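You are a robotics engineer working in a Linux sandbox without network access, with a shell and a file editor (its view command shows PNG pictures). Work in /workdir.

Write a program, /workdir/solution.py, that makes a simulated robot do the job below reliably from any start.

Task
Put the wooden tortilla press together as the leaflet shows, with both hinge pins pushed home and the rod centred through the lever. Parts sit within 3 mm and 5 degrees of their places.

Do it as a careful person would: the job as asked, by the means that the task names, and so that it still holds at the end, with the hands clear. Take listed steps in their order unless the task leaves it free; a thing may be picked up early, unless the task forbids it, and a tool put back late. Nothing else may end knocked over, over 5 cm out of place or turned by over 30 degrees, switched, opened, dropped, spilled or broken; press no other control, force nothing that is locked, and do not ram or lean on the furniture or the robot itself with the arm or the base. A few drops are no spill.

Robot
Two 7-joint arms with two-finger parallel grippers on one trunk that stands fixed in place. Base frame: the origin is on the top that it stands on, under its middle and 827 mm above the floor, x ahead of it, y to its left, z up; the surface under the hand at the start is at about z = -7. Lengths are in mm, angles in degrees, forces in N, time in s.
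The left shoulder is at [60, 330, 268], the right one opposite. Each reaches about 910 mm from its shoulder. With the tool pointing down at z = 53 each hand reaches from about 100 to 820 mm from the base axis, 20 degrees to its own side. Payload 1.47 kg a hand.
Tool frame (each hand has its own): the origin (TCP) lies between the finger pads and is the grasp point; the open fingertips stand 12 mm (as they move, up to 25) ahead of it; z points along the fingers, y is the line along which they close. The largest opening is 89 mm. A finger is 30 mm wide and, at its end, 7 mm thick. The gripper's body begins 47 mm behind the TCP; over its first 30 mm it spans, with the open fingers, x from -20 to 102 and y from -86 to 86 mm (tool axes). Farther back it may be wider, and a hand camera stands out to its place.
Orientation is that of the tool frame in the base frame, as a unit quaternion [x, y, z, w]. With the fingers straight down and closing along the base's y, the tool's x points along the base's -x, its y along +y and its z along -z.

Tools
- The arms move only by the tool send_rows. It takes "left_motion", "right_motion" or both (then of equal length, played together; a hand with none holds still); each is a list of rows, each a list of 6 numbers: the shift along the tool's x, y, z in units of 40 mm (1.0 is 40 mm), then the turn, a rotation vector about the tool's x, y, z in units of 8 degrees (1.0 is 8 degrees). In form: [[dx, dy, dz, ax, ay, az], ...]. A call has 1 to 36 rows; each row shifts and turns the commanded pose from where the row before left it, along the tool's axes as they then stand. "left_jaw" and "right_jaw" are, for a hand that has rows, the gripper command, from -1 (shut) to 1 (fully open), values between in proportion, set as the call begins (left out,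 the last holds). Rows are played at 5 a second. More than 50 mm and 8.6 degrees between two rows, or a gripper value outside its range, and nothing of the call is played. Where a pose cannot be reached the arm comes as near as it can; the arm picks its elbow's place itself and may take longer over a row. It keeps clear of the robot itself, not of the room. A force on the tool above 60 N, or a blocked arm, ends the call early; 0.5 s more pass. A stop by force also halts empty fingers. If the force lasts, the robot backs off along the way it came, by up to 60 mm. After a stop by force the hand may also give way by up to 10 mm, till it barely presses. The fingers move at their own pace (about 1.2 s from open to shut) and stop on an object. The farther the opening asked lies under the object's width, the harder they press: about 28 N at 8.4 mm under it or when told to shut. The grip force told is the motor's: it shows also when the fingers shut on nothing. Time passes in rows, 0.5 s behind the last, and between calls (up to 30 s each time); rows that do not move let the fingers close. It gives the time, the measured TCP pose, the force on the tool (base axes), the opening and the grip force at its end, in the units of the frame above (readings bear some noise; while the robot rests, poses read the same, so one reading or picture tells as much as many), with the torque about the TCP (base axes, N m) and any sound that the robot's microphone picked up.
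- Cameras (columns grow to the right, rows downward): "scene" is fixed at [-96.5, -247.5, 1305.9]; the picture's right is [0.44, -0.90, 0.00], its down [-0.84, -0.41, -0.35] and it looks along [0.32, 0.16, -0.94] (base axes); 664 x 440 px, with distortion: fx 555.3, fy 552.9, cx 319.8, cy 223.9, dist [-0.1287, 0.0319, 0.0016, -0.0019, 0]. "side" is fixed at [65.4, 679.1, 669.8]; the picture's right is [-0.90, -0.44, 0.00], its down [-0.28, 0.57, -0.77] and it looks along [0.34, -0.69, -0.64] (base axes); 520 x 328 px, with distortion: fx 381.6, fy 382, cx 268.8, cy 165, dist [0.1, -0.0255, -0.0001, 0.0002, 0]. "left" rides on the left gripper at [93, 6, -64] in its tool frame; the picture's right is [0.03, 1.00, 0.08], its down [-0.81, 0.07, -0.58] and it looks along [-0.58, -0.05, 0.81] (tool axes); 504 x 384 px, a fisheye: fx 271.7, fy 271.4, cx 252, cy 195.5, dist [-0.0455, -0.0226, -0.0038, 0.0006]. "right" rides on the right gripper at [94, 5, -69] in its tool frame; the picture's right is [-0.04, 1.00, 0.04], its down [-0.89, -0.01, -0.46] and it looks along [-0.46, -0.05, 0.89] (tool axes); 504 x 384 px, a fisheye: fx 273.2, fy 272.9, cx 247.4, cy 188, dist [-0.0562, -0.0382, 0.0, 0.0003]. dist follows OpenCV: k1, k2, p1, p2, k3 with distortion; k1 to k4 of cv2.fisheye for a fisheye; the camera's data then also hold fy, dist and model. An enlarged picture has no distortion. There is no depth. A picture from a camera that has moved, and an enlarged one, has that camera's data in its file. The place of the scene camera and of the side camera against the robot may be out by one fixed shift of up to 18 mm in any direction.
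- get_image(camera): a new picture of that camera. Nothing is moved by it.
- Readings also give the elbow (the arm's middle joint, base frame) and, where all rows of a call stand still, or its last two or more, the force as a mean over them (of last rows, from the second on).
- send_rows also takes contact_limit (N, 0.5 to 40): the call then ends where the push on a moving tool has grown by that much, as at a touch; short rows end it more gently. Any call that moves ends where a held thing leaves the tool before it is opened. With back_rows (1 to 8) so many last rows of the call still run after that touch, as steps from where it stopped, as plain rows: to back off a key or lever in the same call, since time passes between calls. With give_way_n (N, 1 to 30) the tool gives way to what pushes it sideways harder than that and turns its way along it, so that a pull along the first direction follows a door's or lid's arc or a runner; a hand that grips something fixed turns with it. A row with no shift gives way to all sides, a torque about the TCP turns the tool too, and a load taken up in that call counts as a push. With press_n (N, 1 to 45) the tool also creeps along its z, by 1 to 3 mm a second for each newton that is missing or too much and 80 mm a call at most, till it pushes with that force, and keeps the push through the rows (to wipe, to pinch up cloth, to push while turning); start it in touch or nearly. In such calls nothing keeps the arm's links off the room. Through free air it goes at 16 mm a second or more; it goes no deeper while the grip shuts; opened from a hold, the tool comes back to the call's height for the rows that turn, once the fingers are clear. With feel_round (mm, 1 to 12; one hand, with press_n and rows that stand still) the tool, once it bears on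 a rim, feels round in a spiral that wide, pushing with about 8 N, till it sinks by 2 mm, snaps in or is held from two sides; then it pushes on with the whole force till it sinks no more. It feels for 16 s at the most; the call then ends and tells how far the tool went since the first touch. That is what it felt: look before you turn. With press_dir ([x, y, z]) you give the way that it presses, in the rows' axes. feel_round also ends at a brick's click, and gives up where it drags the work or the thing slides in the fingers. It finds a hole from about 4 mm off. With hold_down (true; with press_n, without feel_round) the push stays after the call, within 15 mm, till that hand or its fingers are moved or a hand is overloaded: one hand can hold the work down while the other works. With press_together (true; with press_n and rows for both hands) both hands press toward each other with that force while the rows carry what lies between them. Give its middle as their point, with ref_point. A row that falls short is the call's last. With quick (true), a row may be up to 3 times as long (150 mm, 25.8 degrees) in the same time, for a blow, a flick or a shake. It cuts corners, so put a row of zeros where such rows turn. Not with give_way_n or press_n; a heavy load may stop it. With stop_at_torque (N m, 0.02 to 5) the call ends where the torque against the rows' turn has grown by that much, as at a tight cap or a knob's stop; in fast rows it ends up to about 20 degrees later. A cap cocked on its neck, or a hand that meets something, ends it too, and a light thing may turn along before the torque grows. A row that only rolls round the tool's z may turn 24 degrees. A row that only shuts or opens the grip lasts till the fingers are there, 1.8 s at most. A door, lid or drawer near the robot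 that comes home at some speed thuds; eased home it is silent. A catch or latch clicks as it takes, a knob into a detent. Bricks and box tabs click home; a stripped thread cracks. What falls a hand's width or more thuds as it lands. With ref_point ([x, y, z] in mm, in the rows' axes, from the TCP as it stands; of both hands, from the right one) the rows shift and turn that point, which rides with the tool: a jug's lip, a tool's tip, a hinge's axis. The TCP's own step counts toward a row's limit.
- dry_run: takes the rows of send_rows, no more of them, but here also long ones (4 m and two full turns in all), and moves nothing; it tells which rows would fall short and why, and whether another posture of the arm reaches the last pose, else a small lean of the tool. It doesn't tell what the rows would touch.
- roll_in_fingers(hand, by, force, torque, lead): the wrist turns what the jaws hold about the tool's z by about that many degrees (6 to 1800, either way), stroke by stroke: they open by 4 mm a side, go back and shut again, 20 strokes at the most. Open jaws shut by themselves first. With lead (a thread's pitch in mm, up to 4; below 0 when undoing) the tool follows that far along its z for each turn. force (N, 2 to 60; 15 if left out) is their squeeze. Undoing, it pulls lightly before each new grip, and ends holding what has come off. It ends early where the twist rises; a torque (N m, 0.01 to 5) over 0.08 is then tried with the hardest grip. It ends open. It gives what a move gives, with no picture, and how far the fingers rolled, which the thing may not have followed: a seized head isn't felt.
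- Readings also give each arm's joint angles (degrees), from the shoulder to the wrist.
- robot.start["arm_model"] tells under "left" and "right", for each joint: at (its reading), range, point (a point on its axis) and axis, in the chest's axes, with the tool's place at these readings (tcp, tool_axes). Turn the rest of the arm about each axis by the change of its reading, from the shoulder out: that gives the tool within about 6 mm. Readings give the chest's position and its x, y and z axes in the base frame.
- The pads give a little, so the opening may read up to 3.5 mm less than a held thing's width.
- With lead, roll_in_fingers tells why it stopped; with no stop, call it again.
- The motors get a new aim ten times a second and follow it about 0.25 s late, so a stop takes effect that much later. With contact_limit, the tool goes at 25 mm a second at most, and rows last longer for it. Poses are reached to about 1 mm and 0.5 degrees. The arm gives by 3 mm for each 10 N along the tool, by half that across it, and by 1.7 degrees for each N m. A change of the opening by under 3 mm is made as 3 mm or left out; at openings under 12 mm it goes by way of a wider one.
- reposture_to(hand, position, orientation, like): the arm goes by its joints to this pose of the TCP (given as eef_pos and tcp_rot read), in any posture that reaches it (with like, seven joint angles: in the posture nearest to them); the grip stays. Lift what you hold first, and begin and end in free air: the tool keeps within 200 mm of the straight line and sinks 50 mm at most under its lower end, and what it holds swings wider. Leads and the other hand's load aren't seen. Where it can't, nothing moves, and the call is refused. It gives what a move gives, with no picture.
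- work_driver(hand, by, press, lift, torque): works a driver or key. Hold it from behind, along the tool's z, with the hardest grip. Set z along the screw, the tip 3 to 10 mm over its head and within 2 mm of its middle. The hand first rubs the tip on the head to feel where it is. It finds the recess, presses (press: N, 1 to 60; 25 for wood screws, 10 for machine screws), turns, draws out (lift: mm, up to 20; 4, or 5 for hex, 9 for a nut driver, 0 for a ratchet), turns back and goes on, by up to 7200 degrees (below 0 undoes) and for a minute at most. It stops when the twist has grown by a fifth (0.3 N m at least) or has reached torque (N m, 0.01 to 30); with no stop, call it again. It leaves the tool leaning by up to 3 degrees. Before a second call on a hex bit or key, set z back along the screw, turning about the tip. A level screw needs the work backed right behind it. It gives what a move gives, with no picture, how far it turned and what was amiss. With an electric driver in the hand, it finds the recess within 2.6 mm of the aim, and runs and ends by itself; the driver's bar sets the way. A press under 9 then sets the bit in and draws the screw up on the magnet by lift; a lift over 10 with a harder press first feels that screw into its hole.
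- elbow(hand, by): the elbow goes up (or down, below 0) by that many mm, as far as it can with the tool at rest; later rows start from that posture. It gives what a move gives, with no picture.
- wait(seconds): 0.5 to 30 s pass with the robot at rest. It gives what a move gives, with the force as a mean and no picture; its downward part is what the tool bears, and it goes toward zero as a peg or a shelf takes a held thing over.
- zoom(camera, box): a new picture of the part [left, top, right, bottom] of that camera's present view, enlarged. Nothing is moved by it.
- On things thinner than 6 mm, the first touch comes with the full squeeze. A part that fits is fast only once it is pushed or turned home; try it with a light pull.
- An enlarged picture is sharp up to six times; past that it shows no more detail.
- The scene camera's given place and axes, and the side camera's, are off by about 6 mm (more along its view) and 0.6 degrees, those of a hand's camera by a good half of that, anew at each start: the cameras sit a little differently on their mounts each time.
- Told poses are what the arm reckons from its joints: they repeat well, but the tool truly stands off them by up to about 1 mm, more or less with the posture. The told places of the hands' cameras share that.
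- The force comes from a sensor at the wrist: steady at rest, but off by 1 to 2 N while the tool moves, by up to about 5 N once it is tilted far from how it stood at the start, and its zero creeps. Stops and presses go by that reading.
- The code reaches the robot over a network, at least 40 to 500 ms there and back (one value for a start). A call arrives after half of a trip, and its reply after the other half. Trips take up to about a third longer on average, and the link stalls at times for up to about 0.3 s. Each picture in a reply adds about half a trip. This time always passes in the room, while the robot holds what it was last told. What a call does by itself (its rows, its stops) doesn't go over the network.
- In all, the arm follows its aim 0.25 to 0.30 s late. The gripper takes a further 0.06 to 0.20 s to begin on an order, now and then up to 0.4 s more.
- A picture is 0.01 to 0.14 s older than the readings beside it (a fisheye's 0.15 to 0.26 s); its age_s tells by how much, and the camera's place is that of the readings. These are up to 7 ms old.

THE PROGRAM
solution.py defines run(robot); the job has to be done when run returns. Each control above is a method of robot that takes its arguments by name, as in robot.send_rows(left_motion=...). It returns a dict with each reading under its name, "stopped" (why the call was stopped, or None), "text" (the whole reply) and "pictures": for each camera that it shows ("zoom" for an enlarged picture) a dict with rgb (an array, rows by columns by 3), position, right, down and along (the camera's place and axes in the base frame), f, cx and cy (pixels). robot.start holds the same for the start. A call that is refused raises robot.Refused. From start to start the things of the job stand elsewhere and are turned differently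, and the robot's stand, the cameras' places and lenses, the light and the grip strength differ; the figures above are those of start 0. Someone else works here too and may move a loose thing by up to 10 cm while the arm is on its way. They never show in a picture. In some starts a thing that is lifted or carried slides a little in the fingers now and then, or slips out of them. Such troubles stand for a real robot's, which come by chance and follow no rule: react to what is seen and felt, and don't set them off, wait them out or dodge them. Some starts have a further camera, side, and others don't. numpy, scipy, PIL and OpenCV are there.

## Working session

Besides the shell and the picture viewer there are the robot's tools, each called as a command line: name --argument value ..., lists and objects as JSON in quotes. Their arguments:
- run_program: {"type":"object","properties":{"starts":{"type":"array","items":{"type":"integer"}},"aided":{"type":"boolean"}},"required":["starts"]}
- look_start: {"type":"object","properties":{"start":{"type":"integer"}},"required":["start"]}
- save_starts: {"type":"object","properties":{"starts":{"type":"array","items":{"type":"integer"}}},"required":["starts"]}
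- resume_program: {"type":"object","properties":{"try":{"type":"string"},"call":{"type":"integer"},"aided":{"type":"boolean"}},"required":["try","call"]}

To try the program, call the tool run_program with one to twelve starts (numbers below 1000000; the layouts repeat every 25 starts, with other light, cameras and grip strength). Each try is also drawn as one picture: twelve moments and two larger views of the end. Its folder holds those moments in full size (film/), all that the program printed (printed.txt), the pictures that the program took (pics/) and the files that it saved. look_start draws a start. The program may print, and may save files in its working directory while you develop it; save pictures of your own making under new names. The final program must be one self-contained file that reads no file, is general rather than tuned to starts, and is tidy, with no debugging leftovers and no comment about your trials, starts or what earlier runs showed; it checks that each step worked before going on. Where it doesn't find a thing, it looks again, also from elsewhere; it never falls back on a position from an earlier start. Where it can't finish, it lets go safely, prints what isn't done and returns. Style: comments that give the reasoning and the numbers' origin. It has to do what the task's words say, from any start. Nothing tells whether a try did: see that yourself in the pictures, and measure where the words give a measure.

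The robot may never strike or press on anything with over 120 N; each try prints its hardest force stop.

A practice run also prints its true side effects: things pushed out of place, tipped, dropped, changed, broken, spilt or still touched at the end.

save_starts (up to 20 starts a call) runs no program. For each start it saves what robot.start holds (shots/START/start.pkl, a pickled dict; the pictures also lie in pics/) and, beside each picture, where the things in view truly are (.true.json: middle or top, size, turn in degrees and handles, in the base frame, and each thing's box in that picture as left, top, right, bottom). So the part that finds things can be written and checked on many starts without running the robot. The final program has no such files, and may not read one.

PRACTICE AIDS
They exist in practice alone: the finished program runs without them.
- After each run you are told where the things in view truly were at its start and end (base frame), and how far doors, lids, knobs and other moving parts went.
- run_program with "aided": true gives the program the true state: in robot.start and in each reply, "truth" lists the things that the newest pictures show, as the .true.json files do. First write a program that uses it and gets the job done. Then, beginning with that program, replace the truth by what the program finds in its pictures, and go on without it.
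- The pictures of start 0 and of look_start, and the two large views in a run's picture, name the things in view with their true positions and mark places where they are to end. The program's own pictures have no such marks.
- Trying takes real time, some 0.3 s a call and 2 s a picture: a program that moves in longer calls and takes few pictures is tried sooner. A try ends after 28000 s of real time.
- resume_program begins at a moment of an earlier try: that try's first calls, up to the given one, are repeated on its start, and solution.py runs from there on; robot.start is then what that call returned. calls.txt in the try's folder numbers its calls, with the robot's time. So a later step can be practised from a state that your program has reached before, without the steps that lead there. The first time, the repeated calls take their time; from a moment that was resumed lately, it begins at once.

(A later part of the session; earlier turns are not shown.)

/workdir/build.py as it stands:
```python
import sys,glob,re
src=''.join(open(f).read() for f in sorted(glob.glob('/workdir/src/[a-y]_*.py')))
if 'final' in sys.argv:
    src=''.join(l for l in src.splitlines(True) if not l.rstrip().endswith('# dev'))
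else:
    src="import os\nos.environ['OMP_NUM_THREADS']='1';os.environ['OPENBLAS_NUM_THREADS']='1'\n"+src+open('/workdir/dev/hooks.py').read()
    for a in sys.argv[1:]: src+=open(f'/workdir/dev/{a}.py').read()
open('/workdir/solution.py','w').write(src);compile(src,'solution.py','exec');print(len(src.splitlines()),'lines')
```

```bash
cd /workdir && cat src/h_job.py
```

```text
# ---------------------------------------------------------------------------
# The job
# ---------------------------------------------------------------------------

# Limits in mm along a part's way in, mm across it, and degrees; the task's are 3 mm and 5 degrees.
SEATED = 1.5, 1.8, 3  # for a part that has just been put in
IN_PLACE = 2.3, 2.5, 4  # later on, when the others have shifted it in its play
MOST_MOVES, MOST_SETBACKS = 14, 4  # for each step of the leaflet


def landmarks(things, near=None, within=np.inf):
    """Some points on things' edges as seen from above, and the radius of a ball round them."""
    T = things[0].T
    points = carry(T, Group(things).outline(carry(inv(T), T[:3, 3] + 500 * Z))[:, :3])
    if near is not None:
        points = points[np.linalg.norm(points - near, axis=1) < within]
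    points = points[::max(1, len(points) // 60)]
    return points, ball(points, 25)[1]


def seat_mouth(goal, part):
    """The point of a part at its goal, in its own frame, where it has to fit closely."""
    boxes = part.shape.boxes
    if part.kind == "plate":
        return boxes[1].mean(0)
    if part.kind == "lever":
        return np.array([0, boxes[0, 0, 1] + 13, 0])
    way = unit(goal.run)
    return way * (reach(part.shape, way) + 8) - goal.run


class Job:
    def __init__(self, robot):
        self.robot = robot
        self.hands = [Hand(robot, name) for name in HANDS]
        self.bench = Bench(self.hands)
        self.hand = self.hands[0]  # the one at work
        self.held = None  # the part in its fingers, with the pose at which it lay
        self.lost = True  # whether the bench has to be surveyed before the next move
        self.asides = itertools.cycle((0, 35, -30))  # no survey repeats the places of the one before

    # -- getting about ------------------------------------------------------

    def swing(self, hand, q, T):
        if gap(hand.T, T)[0] < 3 and gap(hand.T, T)[1] < 1 and np.abs(q - hand.q).max() < 10:
            return
        for posture in self.bench.route(hand, hand.q, q)[:-1]:
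            hand.swing(posture, hand.arm.forward(posture)[0][0])
        hand.swing(q, T)

    def go_above(self, path, load):
        """Swing to above the first pose of a path, in a posture that suits all of it."""
        above = self.bench.aloft(self.hand, path[0], load)
        postures, _ = self.bench.posture(self.hand, [above] + path, self.bench.solids())
        if postures is None:
            raise Trouble("out of reach")
        self.swing(self.hand, postures[0], above)
        return postures

    def rise(self, hand):
        above = self.bench.aloft(hand, hand.aim, hand.load)
        if above[2, 3] > hand.aim[2, 3] + 3:
            hand.glide(above)

    def park(self, hand):
        self.rise(hand)
        if gap(hand.T, hand.siding)[0] > 10:
            self.swing(hand, hand.parked, hand.siding)

    def use(self, hand):
        """Let one hand have the table to itself: the other waits out to its side."""
        self.park(self.bench.other(hand))
        self.hand = hand

    # -- looking ------------------------------------------------------------

    def overview(self, hand, aside):
        """Views of a hand's half of the table from 400 mm, overlapping by two thirds. The far
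        row is seen leaning outward and the near row inward, which keeps the arm within its reach."""
        self.use(hand)
        hand.jaws(Hand.OPEN)
        views = []
        for row, (x, tilt) in enumerate(((210, 8), (375, 0), (540, -12))):
            for y in (360, 220, 75)[::(-1) ** row]:
                target = np.array([x + aside, hand.side * (y - aside), 0])
                T = turn(Y, tilt) @ turn(X, -8 * hand.side) @ turn(Z, 90 * hand.side) @ DOWN
                T[:3, 3] = target - T[:3, :3] @ (400 * turn(Y, -18)[:3, 2] + hand.mount[:3, 3])
                postures, _ = self.bench.posture(hand, [T], self.bench.solids())
                if postures is None:
                    continue
                with contextlib.suppress(Trouble):
                    self.swing(hand, postures[0], T)
                    hand.rest()
                    if not hand.calibrated:
                        hand.calibrate()
                    views += hand.views(target, 225)
        return views

    def survey(self):
        """Find everything on the table anew; what is missing is looked for from other places too."""
        overviews = []
        for _ in range(2):
            aside = next(self.asides)
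            overviews += [self.overview(hand, aside) for hand in (self.hand, self.bench.other(self.hand))]
            keep_survey(self, overviews)  # dev
            missing = Stocktaking(self.bench, overviews).run()
            note("SURVEY", len(overviews), "missing", missing)  # dev
            if not missing:
                break
        if set(missing) - set(KIT):
            raise Lost(f"the {missing[0]} is nowhere to be seen")
        self.lost = False

    def look(self, points, radius, liked, without):
        """Views of some points from two well-spaced places."""
        hand, views = self.hand, []
        hand.jaws(Hand.OPEN)
        for _ in range(2):
            self.swing(hand, *self.bench.viewpoint(hand, points, radius, liked, [v.T[:3, 3] for v in views],
                                                   self.bench.things(without)))
            hand.rest()
            views += hand.views(ball(points)[0], radius)
        return views

    def refit(self, part, views, doubt=3.0, guesses=()):
        """Correct a part's pose from views, trying other `guesses` of it too."""
        others, length = self.bench.things([part]), np.ptp(part.shape.boxes, axis=(0, 1)).max()

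        def attempt(T, doubt):
            return fit_firmly(part.shape, T, views,
                              freedom(T, pose(), (doubt, doubt, 0.7), np.array([20, 20, 60 * doubt]) / length),
                              freedom(T, pose(), doubt, 70 * doubt / length), others)

        found = max((attempt(T, doubt) for T in [part.T, *guesses]), key=lambda f: f.score)
        if part.kind in ROUND:
            slid = attempt(lengthwise(part.shape, found.T, views, others), 1.0 if part.kind == "rod" else 3.0)
            found = slid if part.kind == "rod" or slid.score > found.score else found
        note("refit", part.kind, len(views), round(found.score, 2), round(found.paint, 2), offset(part.T, found.T))  # dev
        show("refit", views, [part.at(found.T)], others)  # dev
        if found.score < FOUND or len(part.shape.paint) and found.paint < 0.2:
            self.bench.phantoms.append(part.at(part.T))
            raise Lost(f"the {part.kind} is not where it was")
        part.T = upright(part.kind, found.T)

    def refit_press(self, views, about, doubt=3.0):
        """Correct the pose of the base, and all that is mounted on it, from views. As the parts
        shift in their play, the base alone has the last word where two views show it."""
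        bench = self.bench

        def attempt(things, doubt):
            T = bench.base.T
            return fit(Group(things), T, views, freedom(T, pose(), (doubt, doubt, doubt / 2), (0, 0, doubt / 4)),
                       bench.things(things), carry(inv(T), about), most=450)

        found = attempt(bench.press, doubt)
        note("refit press", len(views), round(found.score, 2), offset(pose(bench.base.T[:3, :3], about), found.T @ inv(bench.base.T) @ pose(bench.base.T[:3, :3], about)))  # dev
        show("press", views, [t.at(found.T @ inv(bench.base.T) @ t.T) for t in bench.press], bench.things(bench.press))  # dev
        if found.score < FOUND - 0.1:
            raise Lost("the base is not where it was")
        bench.put_press(found.T)
        found = attempt([bench.base], 1.2)
        if len(views) > 1 and found.score > FOUND:
            note("  base alone", round(found.score, 2), offset(bench.base.T, found.T))  # dev
            bench.put_press(found.T)

    def glance(self, mouth):
        """With a load in hand, refit the press from the part of it that the camera sees nearest to a point."""
        bench, hand = self.bench, self.hand
        eye, T = (hand.T @ hand.mount)[:3, 3], bench.base.T
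        points = carry(T, Group(bench.press).outline(carry(inv(T), eye))[::8, :3])
        points = points[~hidden(points, eye, hand.in_sight(hand.T))]
        points = points[[hand.window(hand.T, point, 8)[1] > 0.99 for point in points]]
        distances = np.linalg.norm(points - mouth, axis=1)
        points = points[distances < distances.min(initial=np.inf) + 60]
        note("  glance", len(points))  # dev
        views = hand.views(*ball(points, 15)) if len(points) > 10 else []
        if views:
            self.refit_press(views, mouth, 1.2)

    def refit_load(self):
        """See how the part sits in the fingers, and tell whether that is still about as it was
        taken. The pads let it sag along their plane and swing about their middle."""
        hand, load = self.hand, self.hand.load
        hand.rest()
        points = carry(hand.T @ load.T, load.shape.outline(carry(inv(load.T), hand.mount[:3, 3]))[:, :3])
        views = hand.views(*((carry(hand.T, (45, 0, 25)), 100) if load.kind in FLAT else ball(points, 14)))
        if load.kind in FLAT:
            views += hand.views(carry(hand.T, (-50, 0, 10)), 80)
        for view in views:
            view.T, view.near = hand.mount, [gripper_in_sight(pose(), hand.width + 1)]
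        pads, plumb = shift(z=15), turn(Y, np.degrees(np.arctan2(-hand.T[2, 0], -hand.T[2, 2])))

        def attempt(swing, sag):
            # One view tells distance poorly, so the pose from the grasp stands unless the part has slid.
            T = pose(at=sag * plumb[:3, 2]) @ pads @ turn(Y, swing) @ inv(pads) @ load.T
            return fit_firmly(load.shape, T, views, freedom(T, pose(), (0.3, 0.2, 0.3), 0.2, 0.7),
                              freedom(T, plumb, (0.7, 0.4, 3), (0.5, 3, 0.7), 0.7),
                              about=carry(inv(T), pads[:3, 3]), tolerance=0.4, most=400)

        found = attempt(0, 0)
        if found.score < FOUND + 0.15:
            found = max([found] + [attempt(swing, sag) for swing in range(-32, 33, 8) for sag in (2, 8)],
                        key=lambda f: f.score - gap(f.T, load.T)[1] / 300)
        note("in hand", load.kind, round(found.score, 2), round(found.size, 3), offset(pads, found.T @ inv(load.T) @ pads))  # dev
        show("hand", views, [load.at(found.T)], [])  # dev
        steady = found.score > FOUND - 0.1 and gap(found.T, load.T)[1] < 10
        if found.score > FOUND - 0.1:
            load.T = found.T
        return steady

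    def check(self, part, seat):
        """See where a part has come to lie, and against the base if it was put into a seat."""
        bench = self.bench
        points, radius = landmarks([part])
        views = self.look(points, max(radius, 80), self.hand.aim, [part])
        guesses = []
        if seat:
            self.refit_press(views, part.T[:3, 3])
            guesses = [lengthwise(part.shape, part.T, views, bench.things([part])) if part.kind in ROUND
                       else nearest_form(part.kind, bench.base.T @ seat.T, part.T)]
        self.refit(part, views, guesses=guesses)
        note("SEEN", part.kind, seat and bench.misfit(part, seat))  # dev

    # -- handling -----------------------------------------------------------

    def take(self, move):
        bench, hand, part, grasp = self.bench, move.hand, move.part, move.grasp
        planned = part.T
        views = self.look(*landmarks([part]), part.T @ grasp.T, [part])
        self.refit(part, views, guesses=[part.T @ turn(X, 180)] * ("post" in part.kind))
        if max(gap(nearest_form(part.kind, planned, part.T), part.T)) > 4:
            raise Trouble(f"the {part.kind} lies otherwise than thought")
        pick = part.T @ grasp.T
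        self.go_above([pick], part.at(inv(grasp.T)))
        over = extent(part.solids())[1] + 12 - extent(placed(pick, finger_boxes(move.opening)))[0]
        hand.lower(raised(pick, over), move.opening)
        hand.rest()
        last = hand.views(carry(pick, (0, 0, 15)), 55)
        self.refit(part, views + last, 1.0)
        if Evidence(part.shape, part.T, last, 5, bench.things([part])).score(0.9)[0] < FOUND / 2:
            raise Lost(f"the {part.kind} has been moved")
        pick = part.T @ grasp.T
        hand.glide(raised(pick, over - 7))
        hand.lower(pick)
        hand.jaws(0)
        if not -4 < hand.width - grasp.width < 2:
            hand.jaws(move.opening)
            raise Lost(f"the fingers missed the {part.kind}")
        # The pads centre the part between them; in their plane it stays where it was.
        hand.load = part.at(nudge(offset(hand.T, pick) * [1, 0, 1, 0, 1, 0]) @ inv(grasp.T))
        hand.load_width, self.held = hand.width, part
        bench.loose.remove(part)
        self.rise(hand)

    def let_go(self):
        hand, part = self.hand, self.held
        part.T = upright(part.kind, hand.T @ hand.load.T)
        hand.load = None
        self.bench.loose.append(part)
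        hand.jaws(hand.width + 10)
        self.rise(hand)

    @contextlib.contextmanager
    def held_down(self, goal, postures):
        """A pin takes 6 to 14 N and the press slides at about 6, so meanwhile the other
        hand presses it down, giving way sideways so as not to drag it."""
        if goal.seat.kind != "pin":
            yield
            return
        helper = self.bench.other(self.hand)
        helper.jaws(0)
        for _, q, T in itertools.islice(Planner(self.bench, []).brace(self.hand, goal, postures), 12):
            with contextlib.suppress(Trouble):
                self.swing(helper, q, self.bench.aloft(helper, T))
                break
        else:
            raise Trouble("the other hand cannot hold the press")
        note("BRACE", helper.name, T[:3, 3], round(lean(T)))  # dev
        helper.lower(raised(T, 8))
        helper.press(-Z, 30, 15, give_way_n=2, hold_down=True)
        try:
            if abs(helper.T[2, 3] - T[2, 3]) > 5:
                raise Lost("the other hand missed the press")
            yield
        finally:
            helper.press(-Z, 1, 10, give_way_n=2)
            self.park(helper)

    def insert(self, goal, feeling):
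        """Move the load along the last stretch to its goal; tells whether it went in."""
        hand, kind = self.hand, self.held.kind
        way, length = unit(goal.run), np.linalg.norm(goal.run)
        start, mouth, inside, end = (goal.T @ pose(at=by * way) @ inv(hand.load.T)
                                     for by in (-length, 4 - length, 14 - length, 0 if kind == "rod" else 2))
        forward = goal.T[:3, :3] @ way

        def advance(aside):
            if kind == "pin":  # from 9 mm in it is fast, and can be pushed on from behind
                return hand.drive(end, 17) < length - 15
            for limit in (3, 5) if kind == "rod" else (4, 8, 12):  # passing a chamfer may take more than the first
                hand.glide(aside @ end, 8, contact_limit=limit)
                if (end - hand.T)[:3, 3] @ forward < 5.5:
                    return True
            return False

        # Plate and lever have a millimetre to spare on either side, no chamfer, and tilt in the
        # fingers from about 5 N on. So they touch the posts lightly here and there till they pass.
        for aside in [pose(at=by * goal.T[:3, 0]) for by in (0, 1.3, -1.3, 2.6, -2.6) if kind in FLAT or not by]:
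            hand.glide(aside @ mouth)
            if kind in FLAT:
                hand.glide(aside @ inside, 3, contact_limit=2)
            if not hand.stopped and advance(aside):
                return True
            if feeling and "post" in kind:  # the other parts would be levered out of the fingers
                hand.press(forward, 8, 2, feel_round=5)
                if advance(pose(at=(hand.T - mouth)[:3, 3] * (1, 1, 0))):
                    return True
            hand.glide(aside @ mouth, 15)
        hand.glide(start, 15)
        return False

    def transfer(self, move):
        """Bring a part to its goal. A seat is looked at beforehand, while the hand is free to turn."""
        bench, hand, part, goal = self.bench, move.hand, move.part, move.goal
        if not goal.seat:
            if not hand.load:
                self.take(move)
            return self.set_down(goal)
        on_base, mouth = inv(bench.base.T) @ goal.T, carry(goal.T, seat_mouth(goal, part))
        views = self.look(*landmarks(bench.press, mouth, 110 if part.kind == "plate" else 60),
                          way_in(goal)[0] @ move.grasp.T, bench.press)
        self.refit_press(views, mouth)
        self.take(move)

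        def aim(at_seat=True):
            if not self.refit_load():
                raise Trouble(f"the {part.kind} has turned in the fingers")
            if at_seat:
                self.glance(mouth)
            return goal._replace(T=bench.base.T @ on_base)

        postures = self.go_above([T @ inv(hand.load.T) for T in way_in(goal)], hand.load)
        goal = aim()
        with self.held_down(goal, postures):
            hand.lower(way_in(goal)[0] @ inv(hand.load.T))
            for feeling in (False, True):
                if self.insert(aim(part.kind != "plate"), feeling):  # the plate now hides its seat
                    return self.let_go()
            self.rise(hand)
            raise Trouble(f"the {part.kind} does not go in")

    def set_down(self, goal):
        hand = self.hand
        self.go_above([T @ inv(hand.load.T) for T in way_in(goal)], hand.load)
        self.refit_load()
        T = goal.T @ inv(hand.load.T)
        hand.glide(self.bench.aloft(hand, T, hand.load))
        hand.glide(raised(T, 12), 25, contact_limit=6)
        hand.glide(raised(T, -4), 6, contact_limit=4)
        self.let_go()

    def push(self, move):
        """Push a part that is stuck in its bore on with the shut fingers; a pin, till its head bears."""
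        hand, part, goal = self.hand, move.part, move.goal
        start, _, end = path = [T @ move.grasp.T for T in way_in(goal)]
        forward = goal.T[:3, :3] @ unit(goal.run)
        hand.jaws(0)
        with self.held_down(goal, self.go_above(path, part.at(inv(move.grasp.T)))):
            hand.glide(start, 20, contact_limit=4)
            if not hand.stopped:
                if part.kind == "pin":
                    hand.drive(pose(at=3 * forward) @ end, 26)
                else:
                    hand.glide(end, 12, contact_limit=5)
                part.T = pose(at=-max(0, (end - hand.T)[:3, 3] @ forward) * forward) @ goal.T
                hand.glide(pose(at=-6 * forward) @ hand.aim)
            self.rise(hand)

    # -- the leaflet's steps ------------------------------------------------

    def empty(self, seats):
        """The seats that are not filled yet. Loose parts found seated join the press."""
        bench = self.bench
        for part, seat in itertools.product(list(bench.loose), seats):
            if part.kind == seat.kind and (bench.misfit(part, seat) < SEATED).all():
                bench.loose.remove(part)
                bench.press.append(part)
        return [seat for seat in seats if not any(bench.engaged(part, seat) for part in bench.press)]

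    def make(self, move):
        note("MOVE", move.part.kind, move.hand.name, round(move.cost, 2), (move.part.T @ move.grasp.T)[:3, 3], "->", move.goal.T[:3, 3], bool(move.goal.seat), "lean", round(lean(move.part.T @ move.grasp.T)), round(lean(move.goal.T @ move.grasp.T)), move.grasp.T[:3, 3], move.grasp.T[:3, 0], move.opening)  # dev
        self.use(move.hand)
        if not move.grasp.width:
            self.push(move)
        else:
            self.transfer(move)
        self.check(move.part, move.goal.seat)

    def mount(self, seats):
        """Fill some seats, starting afresh from what the cameras show after each setback."""
        setbacks = 0
        for _ in range(MOST_MOVES):
            try:
                for hand in self.hands:
                    hand.rest()
                    self.rise(hand)
                if self.lost and not self.hand.load:  # a load would be in the camera's way, and is put back first
                    self.survey()
                if not self.empty(seats):
                    return
                planner = Planner(self.bench, self.empty(seats), 0.5 * max(0, setbacks - 1))
                self.make(planner.put_back(self.hand, self.held) if self.hand.load else planner.next_move())
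            except Trouble as trouble:
                note("TROUBLE", repr(trouble))  # dev
                setbacks, self.lost = setbacks + 1, self.lost or isinstance(trouble, Lost)
                if setbacks > MOST_SETBACKS:
                    raise
        raise Trouble("a part does not get to its place")

    def inspect(self):
        """Measure every part of the finished press; what has left its place counts as loose again."""
        bench, views = self.bench, []
        for y in (110, -110):
            points, radius = landmarks(bench.press, carry(bench.base.T, (0, y, 40)), 115)
            views += self.look(points, radius, self.hand.aim, bench.press)
        self.refit_press(views, bench.base.T[:3, 3])
        for part in bench.press[1:]:
            self.refit(part, views, 1.5)
            note("SEEN finally", part.kind, min((bench.misfit(part, s) for s in bench.seats() if s.kind == part.kind), key=sum))  # dev
            if not any(part.kind == seat.kind and (bench.misfit(part, seat) < IN_PLACE).all() for seat in bench.seats()):
                bench.press.remove(part)
                bench.loose.append(part)

    def work(self):
        for _ in range(3):
            self.mount([])  # only takes stock, where that is needed
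            for seats in leaflet_steps(self.bench.scale).values():
                self.mount(seats)
            try:
                self.inspect()
            except Trouble:
                note("TROUBLE in inspect", traceback.format_exc(1)[-80:])  # dev
                self.lost = True
            # Pins and rod can be pushed once more; the other parts are locked in by them.
            if not self.lost and not self.bench.loose or any(part.kind not in ROUND for part in self.bench.loose):
                return

    def withdraw(self):
        """Leave with empty hands, clear of the work. A load for which no place can be
        planned is lowered where it is, till it bears."""
        hand = self.hand
        with contextlib.suppress(Trouble):
            if hand.load:
                self.rise(hand)
                self.set_down(Planner(self.bench, []).put_back(hand, self.held).goal)
        with contextlib.suppress(Trouble):
            if hand.load:
                lowest = extent(hand.solids(hand.aim, hand.width, hand.load))[0]
                hand.glide(raised(hand.aim, self.bench.table - lowest - 3), 25, contact_limit=4)
                self.let_go()
        for hand in self.hands:
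            with contextlib.suppress(Trouble):
                self.rise(hand)

    def undone(self):
        steps = leaflet_steps(self.bench.scale)
        return [step for step, seats in steps.items() if not self.bench.press or self.empty(seats)]


def run(robot):
    job = Job(robot)
    try:
        job.work()
    except (Trouble, robot.Refused) as trouble:
        print("Giving up:", trouble)
    finally:
        job.withdraw()
    note("DONE", job.undone())  # dev
    if job.undone():
        print("Not done:", "; ".join(job.undone()))
    elif job.lost:
        print("Not done: the last check of the finished press")
```

```bash
cd /workdir && python build.py && python -c "import solution" && cat src/g_plan.py
```

```text
2067 lines


# ---------------------------------------------------------------------------
# Where parts belong, and how to hold them
# ---------------------------------------------------------------------------

class Seat:
    """A part's place in the base's frame; it goes in along its own axis `way`, by `depth` mm."""

    def __init__(self, kind, T, way, depth):
        self.kind, self.T, self.way, self.depth = kind, T, way, depth


Grasp = namedtuple("Grasp", "T width cost")  # the tool in the part's frame; width 0 is a push
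Goal = namedtuple("Goal", "T run seat")  # where a part is left, and its last stretch in its own frame
Move = namedtuple("Move", "cost hand part grasp opening goal")

STEEPEST = 62  # leaning more, the cable box would touch the table
HEADROOM = 135  # the finished press stands 114 mm above the table


def leaflet_steps(s):
    """The leaflet's steps 2 to 7 (step 1 is the base, which lies ready)."""
    def pair(kind, x, y, z, way, depth):
        return [Seat(kind, shift(side * x * s, y * s, z * s) @ turn(Z, 90 + 90 * side), way, depth * s)
                for side in (-1, 1)]

    def single(kind, y, z, way, depth):
        return pair(kind, 0, y, z, way, depth)[:1]

    return {"short posts in the wide-set mortises": pair("short post", 68, 110.5, 21, -Z, 18),
            "plate between the short posts": single("plate", 20.9, 38, -Z, 30),
            "hinge pins pushed home": pair("pin", 64.5, 110.5, 28.3, X, 48),
            "tall posts in the close-set mortises": pair("tall post", 22.75, -112, 43, -Z, 18),
            "lever between the tall posts": single("lever", -2, 72, -Z, 28),
            "rod centred through the lever": single("rod", -112, 72.2, X, 79.8)}


def symmetries(kind):
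    """Turns of a part that leave it looking the same."""
    flips = (0,) if kind in ("base", "plate", "lever", "pin") else (0, 180)
    rolls = range(-60, 61, 15) if kind in ROUND else (0,)
    return [turn(Z, flip) @ turn(X, roll) for flip in flips for roll in rolls]


def nearest_form(kind, wanted, T):
    """Of the poses that look the same as `wanted`, the one nearest to T."""
    best = max((wanted @ S for S in symmetries(kind)), key=lambda P: np.trace(P[:3, :3].T @ T[:3, :3]))
    return best @ turn(X, offset(best, T)[3]) if kind in ROUND else best


def reach(shape, way):
    """How far a shape reaches from its origin along one of its own directions."""
    return extent(placed(pose(), shape.boxes), way)[1]


def holds(part):
    """Where a part can be pinched: the box between the pads, the spot aimed at, a cost, and
    planes (normal, least distance) that the fingertips must not cross."""
    boxes, up = part.shape.boxes, part.T[2, :3]
    face = boxes[2 * (part.kind == "plate")]
    floor = -reach(part.shape, -up)

    def line(cylinder):
        """A cylinder touches the pads along a line, which has to lie 2.5 mm inside them."""
        return box((cylinder[0, 0] + 3, cylinder[1, 0]), cylinder[1, 1], 2.5)

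    if part.kind == "pin":
        # Best with the pads short of the head's inner face: then it goes home in one push.
        neck, (rest,) = face[1, 0], resting_poses("pin", part.shape)
        ground = rest[2, :3], 1.5 - rest[2, 3]
        return [(line(face), (neck - 12, 0, 3.5), 0, [ground, (-X, 1.5 - neck)]),
                (line(face), (neck - 2, 0, 6), 0.5, [ground]),
                *[(line(boxes[1]), (neck + x, 0, 6), 1, [ground, (X, neck + 3)]) for x in (12, 28)]]
    if part.kind == "rod":
        # Off the middle, so that more of it goes in, yet between its cradles; else it lies flat.
        return [(line(face), (side * x, 0, 4), cost, limits) for side in (-1, 1)
                for x, cost, limits in ((5, 0, []), (5, 1, [(up, floor + 1)]), (22, 1, [(up, floor + 1)]))]
    limits = [(up, floor + 2.5), (Z, face[0, 2] + 3)]
    if part.kind == "plate":
        return [(face, face.mean(0), 0, limits)]
    if part.kind == "lever":
        return [(face, (0, y, 0), abs(y) / 25, limits) for y in (0, -25, 25, -50, 50)]
    top = face[1, 2] - 12
    return [(face, (0, 0, z), (top - z) / 100, limits) for z in np.arange(top, face[0, 2] + 15, -22)]


def grasps(part, step):
    """Ways to pinch a part as it lies, with the tool leaning by multiples of `step` degrees."""
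    yaws = (0, 90, 180, 270) if "post" in part.kind else (90, 270) if part.kind == "lever" else (0, 180)
    rolls = np.arange(-30, 31, step) if part.kind in ROUND else (0,)
    for (face, spot, cost, limits), yaw, roll, pitch in itertools.product(holds(part), yaws, rolls,
                                                                          np.arange(-180, 180, step)):
        G = turn(X, roll) @ turn(Z, yaw) @ DOWN @ turn(Y, pitch)
        if lean(part.T @ G) > STEEPEST:
            continue
        across = 0 if yaw % 180 else 1
        width = face[1, across] - face[0, across]
        x, y, z = G[:3, :3].T
        tip = spot + 11 * z
        for normal, least in 3 * limits:
            short = least - (tip @ normal - 15.3 * abs(x @ normal) - (width / 2 + 12) * abs(y @ normal))
            way = unit(normal - (normal @ y) * y)
            tip = tip + way * max(short, 0) / max(way @ normal, 0.1)
        G[:3, 3] = tip - fingertip(width) * z
        touching = np.stack(np.meshgrid(*(face[:, i].mean() if i == across else np.linspace(*face[:, i], 40)
                                          for i in range(3))), -1)
        on_pad = (np.abs((touching - tip) @ x) < 15) & (np.abs((touching - tip) @ z + 19.5) < 19.5)
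        share = on_pad.mean() * np.diff(face, axis=0).prod() / width / (70 if part.kind in ROUND else 600)  # mm²
        if share > 0.3:
            # A pin that slides back under its push should slide into the pads, not out at their tips.
            yield Grasp(G, width, cost + 2 * max(0, 1 - share) + 4 * max(0, -z[0]) * (part.kind == "pin"))


def pushes(part, way):
    """Ways to set the side of the shut fingers, 7 mm above their tips, behind a round part."""
    for yaw, roll, pitch in itertools.product((0, 180), range(-30, 31, 15), range(-30, 31, 15)):
        G = turn(X, roll) @ turn(Z, yaw) @ DOWN @ turn(Y, pitch)
        G[:3, 3] = -way * (reach(part.shape, -way) + 15.3 / np.cos(np.radians(pitch))) - (fingertip(0) - 7) * G[:3, 2]
        yield Grasp(G, 0, (pitch / 25) ** 2)


def way_in(goal):
    """A part's poses from the start of its run to where it is left."""
    return [goal.T @ pose(at=-share * goal.run) for share in (1, 0.5, 0)]


# ---------------------------------------------------------------------------
# Free space: postures, routes and viewpoints
# ---------------------------------------------------------------------------

def between_arms(first, second):
    """What is left between two arms' bulks beyond the margin; the grippers' is 20 mm."""
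    balls = np.linalg.norm(first[0][:, None, :3] - second[0][:, :3], axis=2) - first[0][:, 3:] - second[0][:, 3]
    return min(balls.min(), clearance(first[1], second[1], 35) - 20) if balls.min() > -20 else balls.min()


class Bench:
    """What is known of the table and the things on it, and the room that they leave."""

    def __init__(self, hands):
        self.hands = hands
        self.table, self.scale, self.shapes = -7.0, 1.0, make_shapes(1.0)
        self.fixed, self.press, self.loose = [], [], []  # press: the base, then what is mounted
        self.phantoms = []  # parts that a close look did not find
        # The robot's own mast, and the round columns of its arms on their square plates.
        self.trunk = placed(pose(), np.array([box(32, 32, (0, 900)), box(62, 62, (0, 40))] + [
            box(x, y, (-30, top)) + (*hand.shoulder[:2], 0) for hand in hands
            for x, y, top in ((66, 40, 330), (40, 66, 330), (66, 66, 1))]))
        self.parked = {self.other(hand): hand.bulk(hand.parked) for hand in hands}

    @property
    def base(self):
        return self.press[0]

    def other(self, hand):
        return self.hands[hand is self.hands[0]]

    def things(self, without=()):
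        return [t for t in self.fixed + self.press + self.loose if t not in without]

    def solids(self, without=()):
        table = placed(shift(z=self.table), np.array([box((-100, 1100), 500, (-40, 0))]))
        return np.concatenate([table, self.trunk] + [t.solids() for t in self.things(without)])

    def put_press(self, T):
        change = T @ inv(self.base.T)
        for thing in self.press:
            thing.T = change @ thing.T

    def seats(self):
        return [seat for seats in leaflet_steps(self.scale).values() for seat in seats]

    def misfit(self, part, seat):
        """How far a part is from a seat: along the way in (only the rod can go too far), across it, and in degrees."""
        step = offset(nearest_form(part.kind, self.base.T @ seat.T, part.T), part.T)
        along = step[:3] @ seat.way
        return np.array([abs(along) if part.kind == "rod" or along > 5 else -along, np.linalg.norm(step[:3] - along * seat.way), np.linalg.norm(step[3:])])

    def engaged(self, part, seat):
        return part.kind == seat.kind and (self.misfit(part, seat) < (seat.depth - 2, 7, 15)).all()

    def aloft(self, hand, T, load=None):
        """The pose straight above T at which the hand and its load pass over everything."""
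        return raised(T, self.table + HEADROOM - extent(hand.solids(T, 30, load))[0])

    def postures(self, hand, path, obstacles):
        """The best postures for a path of tool poses that leave the arm room, and their cost."""
        for postures, cost in hand.arm.solve(path, hand.q):
            if all(np.abs(postures[0] - q)[:6].max() > 8 for q in hand.refused) \
                    and min(clearance(hand.forearm(q), obstacles) for q in postures) > 3 \
                    and between_arms(hand.bulk(postures), self.parked[hand]) > 0:
                yield postures, cost

    def posture(self, hand, path, obstacles):
        return next(self.postures(hand, path, obstacles), (None, np.inf))

    def route(self, hand, start, end):
        """Postures to pass so that the swing from one posture to another meets nothing."""
        obstacles, other = self.solids(), self.other(hand).bulk(self.other(hand).q)

        def solids(q):
            return hand.solids(hand.arm.forward(q)[0][0], hand.width, hand.load)

        def leeway(q):
            return min(clearance(np.r_[solids(q), hand.forearm(q)], obstacles, 15), between_arms(hand.bulk(q), other) + 10)

        def legs(first, last, splits):
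            path = np.linspace(first, last, int(np.abs(last - first).max() / 8) + 3)
            gaps, lows = [leeway(q) for q in path], [extent(solids(q))[0] for q in path]
            blocked = min(gaps) < min(gaps[0], gaps[-1], 12) - 3
            # The robot takes a long swing or one that sags only in parts.
            if not splits or not blocked and min(lows) > min(lows[0], lows[-1]) - 12 and len(path) < 15:
                if min(gaps) < min(3, leeway(start) - 1):
                    raise Trouble("no free way for the arm")
                return [last]
            middle = (first + last) / 2
            T = raised(hand.arm.forward(middle)[0][0], max(0, (lows[0] + lows[-1]) / 2 - extent(solids(middle))[0]))
            asides = [(0, 0, 40), (-60, 0, 20), (60, 0, 20), (0, -60, 20), (0, 60, 20)] if blocked else [(0, 0, 0)]
            tried = [hand.arm.toward(middle[None], pose(at=aside) @ T, 15) for aside in asides]
            middle = max([q for (q,), (reached,) in tried if reached and hand.arm.allows(q)] + [middle], key=leeway)
            return legs(first, middle, splits - 1) + legs(middle, last, splits - 1)

        return legs(start, end, 3)

    def viewpoint(self, hand, points, radius, liked, eyes, others):
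        """A posture and tool pose, near the `liked` pose, from which the camera sees most of the
        points, and sees them from another side than the earlier `eyes` did."""
        target, _ = ball(points)
        heading = np.degrees(np.arctan2(-liked[0, 1], liked[1, 1]))
        stances = [liked] + [turn(Z, heading + yaw) @ DOWN @ tilt for yaw in (0, -45, 45, -90, 90, 180)
                             for tilt in (pose(), turn(Y, 20), turn(X, 20), turn(X, -20))]
        options = [self.aloft(hand, liked)]
        for stance, u, v in itertools.product(stances, (-0.35, 0, 0.35), (-0.45, -0.15, 0.15)):
            T = self.aloft(hand, stance)
            camera = T @ hand.mount
            ray = camera[:3, :3] @ unit(np.array([u, v, 1]))
            if ray[2] < -0.5:
                distance = max((target[2] - camera[2, 3]) / ray[2], radius / 0.55)
                options.append(pose(at=target - distance * ray - camera[:3, 3]) @ T)

        def merit(T):
            eye = (T @ hand.mount)[:3, 3]
            seen = 1 - hidden(points, eye, [gripper_in_sight(T, hand.width), *others]).mean()
            seen *= hand.window(T, target, radius)[1]
            apart = min([35] + [angle(eye - target, e - target) for e in eyes]) / 35
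            distance, twist = gap(liked, T)
            return seen * (1 + 2 * apart) - (max(0, angle(eye - target, Z) - 30) / 25) ** 2 - distance / 1500 - twist / 250

        obstacles = self.solids()
        for T in sorted(options, key=merit, reverse=True):
            if clearance(hand.solids(T, hand.width), obstacles, 16) > 15:
                postures, cost = self.posture(hand, [T], obstacles)
                if cost < 4:
                    return postures[0], T
        raise Trouble("no place to look from")


# ---------------------------------------------------------------------------
# Choosing the next move
# ---------------------------------------------------------------------------

class Planner:
    """Finds the next move toward some empty seats, for the bench as it now is. Costs add up
    from a weak hold, a leaning tool, little room and strained joints; a plain move costs about 1.
    `whim` scatters them, so that a move that failed is not just repeated."""

    DEAREST = 14

    def __init__(self, bench, seats, whim=0.0):
        self.bench, self.seats, self.whim = bench, seats, whim
        self.random = np.random.default_rng(round(100 * whim))
        self.visits, self.braces, self.step = {}, {}, 15

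    def room(self, hand, path, width, obstacles):
        """The cost of the squeeze along a path near things, and how wide the fingers may open."""
        best = np.inf, None
        for spare, cost in ((16, 0), (8, 0.5)) if width else ((0, 0),):
            solids = np.concatenate([hand.solids(T, w) for T in path for w in (width, width + spare)])
            solids[:, 0, 2] += 2  # heights are known no better, and a grasp keeps off its part's floor anyway
            if cost < best[0] and clearance(solids, obstacles, 1) > 0.3:
                solids[:, 0, 2] += 5  # so that the top below the fingertips does not count
                beside = clearance(solids, obstacles, 8)
                if beside > 1.2:
                    best = min(best, (cost + (8 - beside) ** 2 / 40, width + spare))
        return best

    def visit(self, hand, part, grasp, goal, without):
        """The cost of picking a part up (without a goal) or leaving it at a goal, and the opening to use."""
        bench = self.bench
        path = [T @ grasp.T for T in (way_in(goal) if goal else [part.T])]
        key = hand, round(grasp.width), len(without), (np.round(path, 2) + 0.0).tobytes()
        if key not in self.visits:
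            obstacles = bench.solids(without)
            cost, opening = self.room(hand, path, grasp.width, obstacles)
            if opening is not None:
                postures, strain = bench.posture(hand, [bench.aloft(hand, path[0], part.at(inv(grasp.T)))] + path, obstacles)
                cost += strain
                if postures is not None and goal and goal.seat and part.kind == "pin":
                    cost += next(self.brace(hand, goal, postures), [np.inf])[0] / 2
            self.visits[key] = cost, opening
        return self.visits[key]

    def stances(self, hand, side):
        """How a hand's shut fingers can press the work down while a pin is pushed toward the
        base's `side`: on the post of that side, which leaves the plate free to line up."""
        bench = self.bench
        leans = [pose()] + [turn(Z, bearing) @ turn(Y, side * by) @ turn(Z, -bearing)
                            for by in (20, 35) for bearing in (0, -50, 50, -100, 100)]
        obstacles, found = bench.solids(), []
        for tilt, yaw in itertools.product(leans, range(0, 360, 90)):
            T = bench.base.T @ pose(at=np.array([68 * side, 110.5, 45]) * bench.scale) @ tilt @ turn(Z, yaw) @ DOWN
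            lowest = np.clip(-20 * T[2, :2], -1, 1) * (13, 7)  # the corner of the tips that touches
            T = T @ shift(*-lowest, -fingertip(0))
            if clearance(hand.solids(raised(T, 9), 0), obstacles, 7) > 6:
                for postures, cost in itertools.islice(bench.postures(hand, [bench.aloft(hand, T), T], obstacles), 0, 5, 2):
                    found.append((cost + (lean(T) / 40) ** 2, postures[0], T, hand.bulk(postures)))
        return sorted(found, key=lambda stance: stance[0])

    def brace(self, hand, goal, postures):
        """The other hand's stances (cost, posture above, pose) that are clear of a pushing hand."""
        side = np.sign(self.bench.base.T[:3, 0] @ goal.T[:3, :3] @ goal.run)
        if (hand, side) not in self.braces:
            self.braces[hand, side] = self.stances(self.bench.other(hand), side)
        pusher = hand.bulk(postures[[0, 1, -1]])
        for cost, q, T, bulk in self.braces[hand, side]:
            if between_arms(bulk, pusher) > 3:
                yield cost, q, T

    def seat_options(self, part, grasp):
        """The ways (grasp, goal) in which a part can go into one of the seats."""
        for seat, S in itertools.product(self.seats, symmetries(part.kind)):
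            way = -seat.way if part.kind == "rod" and carry(grasp.T, (0, 0, 15))[0] > 0 else seat.way
            # Pads that would meet the post, which ends 17 mm above the bore, leave the rest of
            # the way to a push from behind.
            tip = fingertip(grasp.width)
            pads = extent(placed(grasp.T, np.array([box(15.3, 1, (tip - 25, tip))])), way)[1]
            short = max(0, pads + 1.2 + seat.depth - reach(part.shape, way)) if part.kind in ROUND else 0
            short += 2 * (short > 0)
            if not short or seat.depth - short > 20:
                yield (grasp._replace(cost=grasp.cost + (short > 0)),
                       Goal(self.bench.base.T @ seat.T @ S @ pose(at=-short * way), (seat.depth + 8 - short) * way, seat))

    def cheapest(self, part, options, without, bound=DEAREST, holder=None):
        """The cheapest of some (grasp, goal) pairs as a move, or None. `holder` has the part already."""
        bench, best = self.bench, None
        around = [t.solids() for t in bench.things(bench.press + without) if t.kind != "board"] + [bench.trunk]
        options = [(grasp.cost + (lean(part.T @ grasp.T) / 40) ** 2 * (not holder) + (lean(goal.T @ grasp.T) / 40) ** 2
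                    + self.whim * self.random.random(), grasp, goal)
                   for grasp, goal in options if lean(goal.T @ grasp.T) < STEEPEST]
        for (cost, grasp, goal), hand in itertools.product(sorted(options, key=lambda o: o[0]),
                                                           [holder] if holder else bench.hands):
            if cost > bound - 0.7:  # hardly any pair of visits costs less
                break
            opening = 0
            if grasp.width and not holder:
                picking, opening = self.visit(hand, part, grasp, None, without)
                cost += picking
                if cost > bound or clearance(hand.solids(part.T @ grasp.T, grasp.width + 16), part.solids(), 3) < 2:
                    continue
            cost += self.visit(hand, part, grasp, goal, without)[0]
            if cost < bound and all(clearance(part.at(T).solids(), np.concatenate(around), 2) > 1 for T in way_in(goal)):
                best, bound = Move(cost, hand, part, grasp, opening, goal), cost
        return best

    def direct(self, part, without, bound=DEAREST):
        """A part straight into a seat; one that is stuck in it already is pushed the rest of the way."""
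        for seat in self.seats:
            if part.kind in ROUND and self.bench.engaged(part, seat):
                T = nearest_form(part.kind, self.bench.base.T @ seat.T, part.T)
                way = X if part.kind == "pin" or offset(T, part.T)[0] < 0 else -X
                tail = -reach(part.shape, -way) * way
                goal = Goal(T, tail - carry(inv(T) @ part.T, tail) + 7 * way, seat)
                return self.cheapest(part, [(grasp, goal) for grasp in pushes(part, way)], without, bound)
        return self.cheapest(part, [o for grasp in grasps(part, self.step) for o in self.seat_options(part, grasp)], without, bound)

    def spots(self, part, supports, avoid=()):
        """Poses in which a part can be set down as it lay before: at a few free places, from
        where both hands reach best outward, and at least 130 mm from the points to `avoid`."""
        bench, places, found = self.bench, [], []
        rest = max(resting_poses(part.kind, part.shape, every=True), key=lambda T: T[2, :3] @ part.T[2, :3])
        grid = sorted(itertools.product(range(220, 521, 20), range(-380, 381, 20)),
                      key=lambda p: np.hypot(p[0] - 400, p[1]))
        obstacles = bench.solids([part])
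        low, high = part.shape.boxes.min((0, 1)) - 8, part.shape.boxes.max((0, 1)) + 8
        corners = np.array(list(itertools.product(*zip(low, high))))
        turns = [turn(Z, yaw) @ rest for yaw in range(0, 360, 45)]
        for place, support in itertools.product(np.array(grid), [t for t in bench.fixed + bench.press if t.kind in supports]):
            if len(places) > 5 or any(np.linalg.norm(place - p) < 90 for p in places) \
                    or any(np.linalg.norm(place - p[:2]) < 130 for p in avoid):
                continue
            top, here = support.shape.boxes[0, 1, 2], []
            for T in shift(*place, support.T[2, 3] + top) @ np.array(turns):
                feet = carry(inv(support.T) @ T, corners) * (1, 1, 0) + (0, 0, top - 1)
                if box_distance(feet, support.shape.boxes).max() <= 0 \
                        and clearance(part.at(raised(T, 9)).solids(), obstacles, 8) > 7:
                    here.append(T)
            if len(here) > 3:
                places.append(place)
                found += here
        return found

    def set_down(self, part, T, without, bound=DEAREST):
        goal = Goal(T, -10 * T[2, :3], None)
        return self.cheapest(part, [(grasp, goal) for grasp in grasps(part, self.step)], without, bound)

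    def staged(self, part, without, bound=DEAREST):
        """The first of two moves: to a spot where the part lies better for the second."""
        best, lifting = None, min([grasp.cost + self.visit(hand, part, grasp, None, without)[0]
                                   for grasp in grasps(part, self.step) for hand in self.bench.hands], default=np.inf)
        for tried, T in enumerate(self.spots(part, ("board", "base", "plate")) if lifting < bound - 4 else []):
            second = self.direct(part.at(T), without, bound - 2 - lifting)
            first = second and self.set_down(part, T, without, bound - 2 - second.cost)
            if first:
                best = first._replace(cost=first.cost + second.cost + 2)
                bound = best.cost - 0.5
            if best and best.cost - lifting < 5 + tried / 4:  # the longer the search, the less choosy
                break
        return best

    def best(self, parts, without=()):
        best = None
        for way, part in itertools.product((self.direct, self.staged), parts):
            if not best or way == self.direct or best.cost > 6:
                best = way(part, [part, *without], best.cost if best else self.DEAREST) or best
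        return best

    def next_move(self):
        bench = self.bench
        parts = [t for t in bench.loose if t.kind == self.seats[0].kind]
        if not parts:
            raise Lost(f"a {self.seats[0].kind} is nowhere to be seen")
        parts = [t for t in parts if any(bench.engaged(t, seat) for seat in self.seats)] or parts
        move = self.best(parts)
        # Otherwise some loose thing near the part or its seat has to be put aside first.
        busy = [t.T[:3, 3] for t in parts] + [carry(bench.base.T @ s.T, -s.depth * s.way) for s in self.seats]
        for thing in bench.loose:
            near = box_distance(carry(inv(thing.T), busy), thing.shape.boxes).min() < 120
            self.visits.clear()
            if not move and near and thing not in parts and self.best(parts, [thing]):
                moves = (self.set_down(thing, T, [thing]) for T in self.spots(thing, ("board",), busy))
                move = next(filter(None, moves), None)
        if not move:
            raise Lost(f"no hand can bring a {parts[0].kind} to its place")
        return move

    def put_back(self, hand, part):
        """Where to leave a part that is still in the fingers after a setback; best where it lay."""
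        grasp = Grasp(inv(hand.load.T), hand.width, 0)
        for spots in ([part.T], self.spots(part, ("board",)), self.spots(part, ("base", "plate"))):
            move = self.cheapest(part, [(grasp, Goal(T, -10 * T[2, :3], None)) for T in spots], [part], holder=hand)
            if move:
                return move
        raise Trouble(f"no place to put the {part.kind} down")
```

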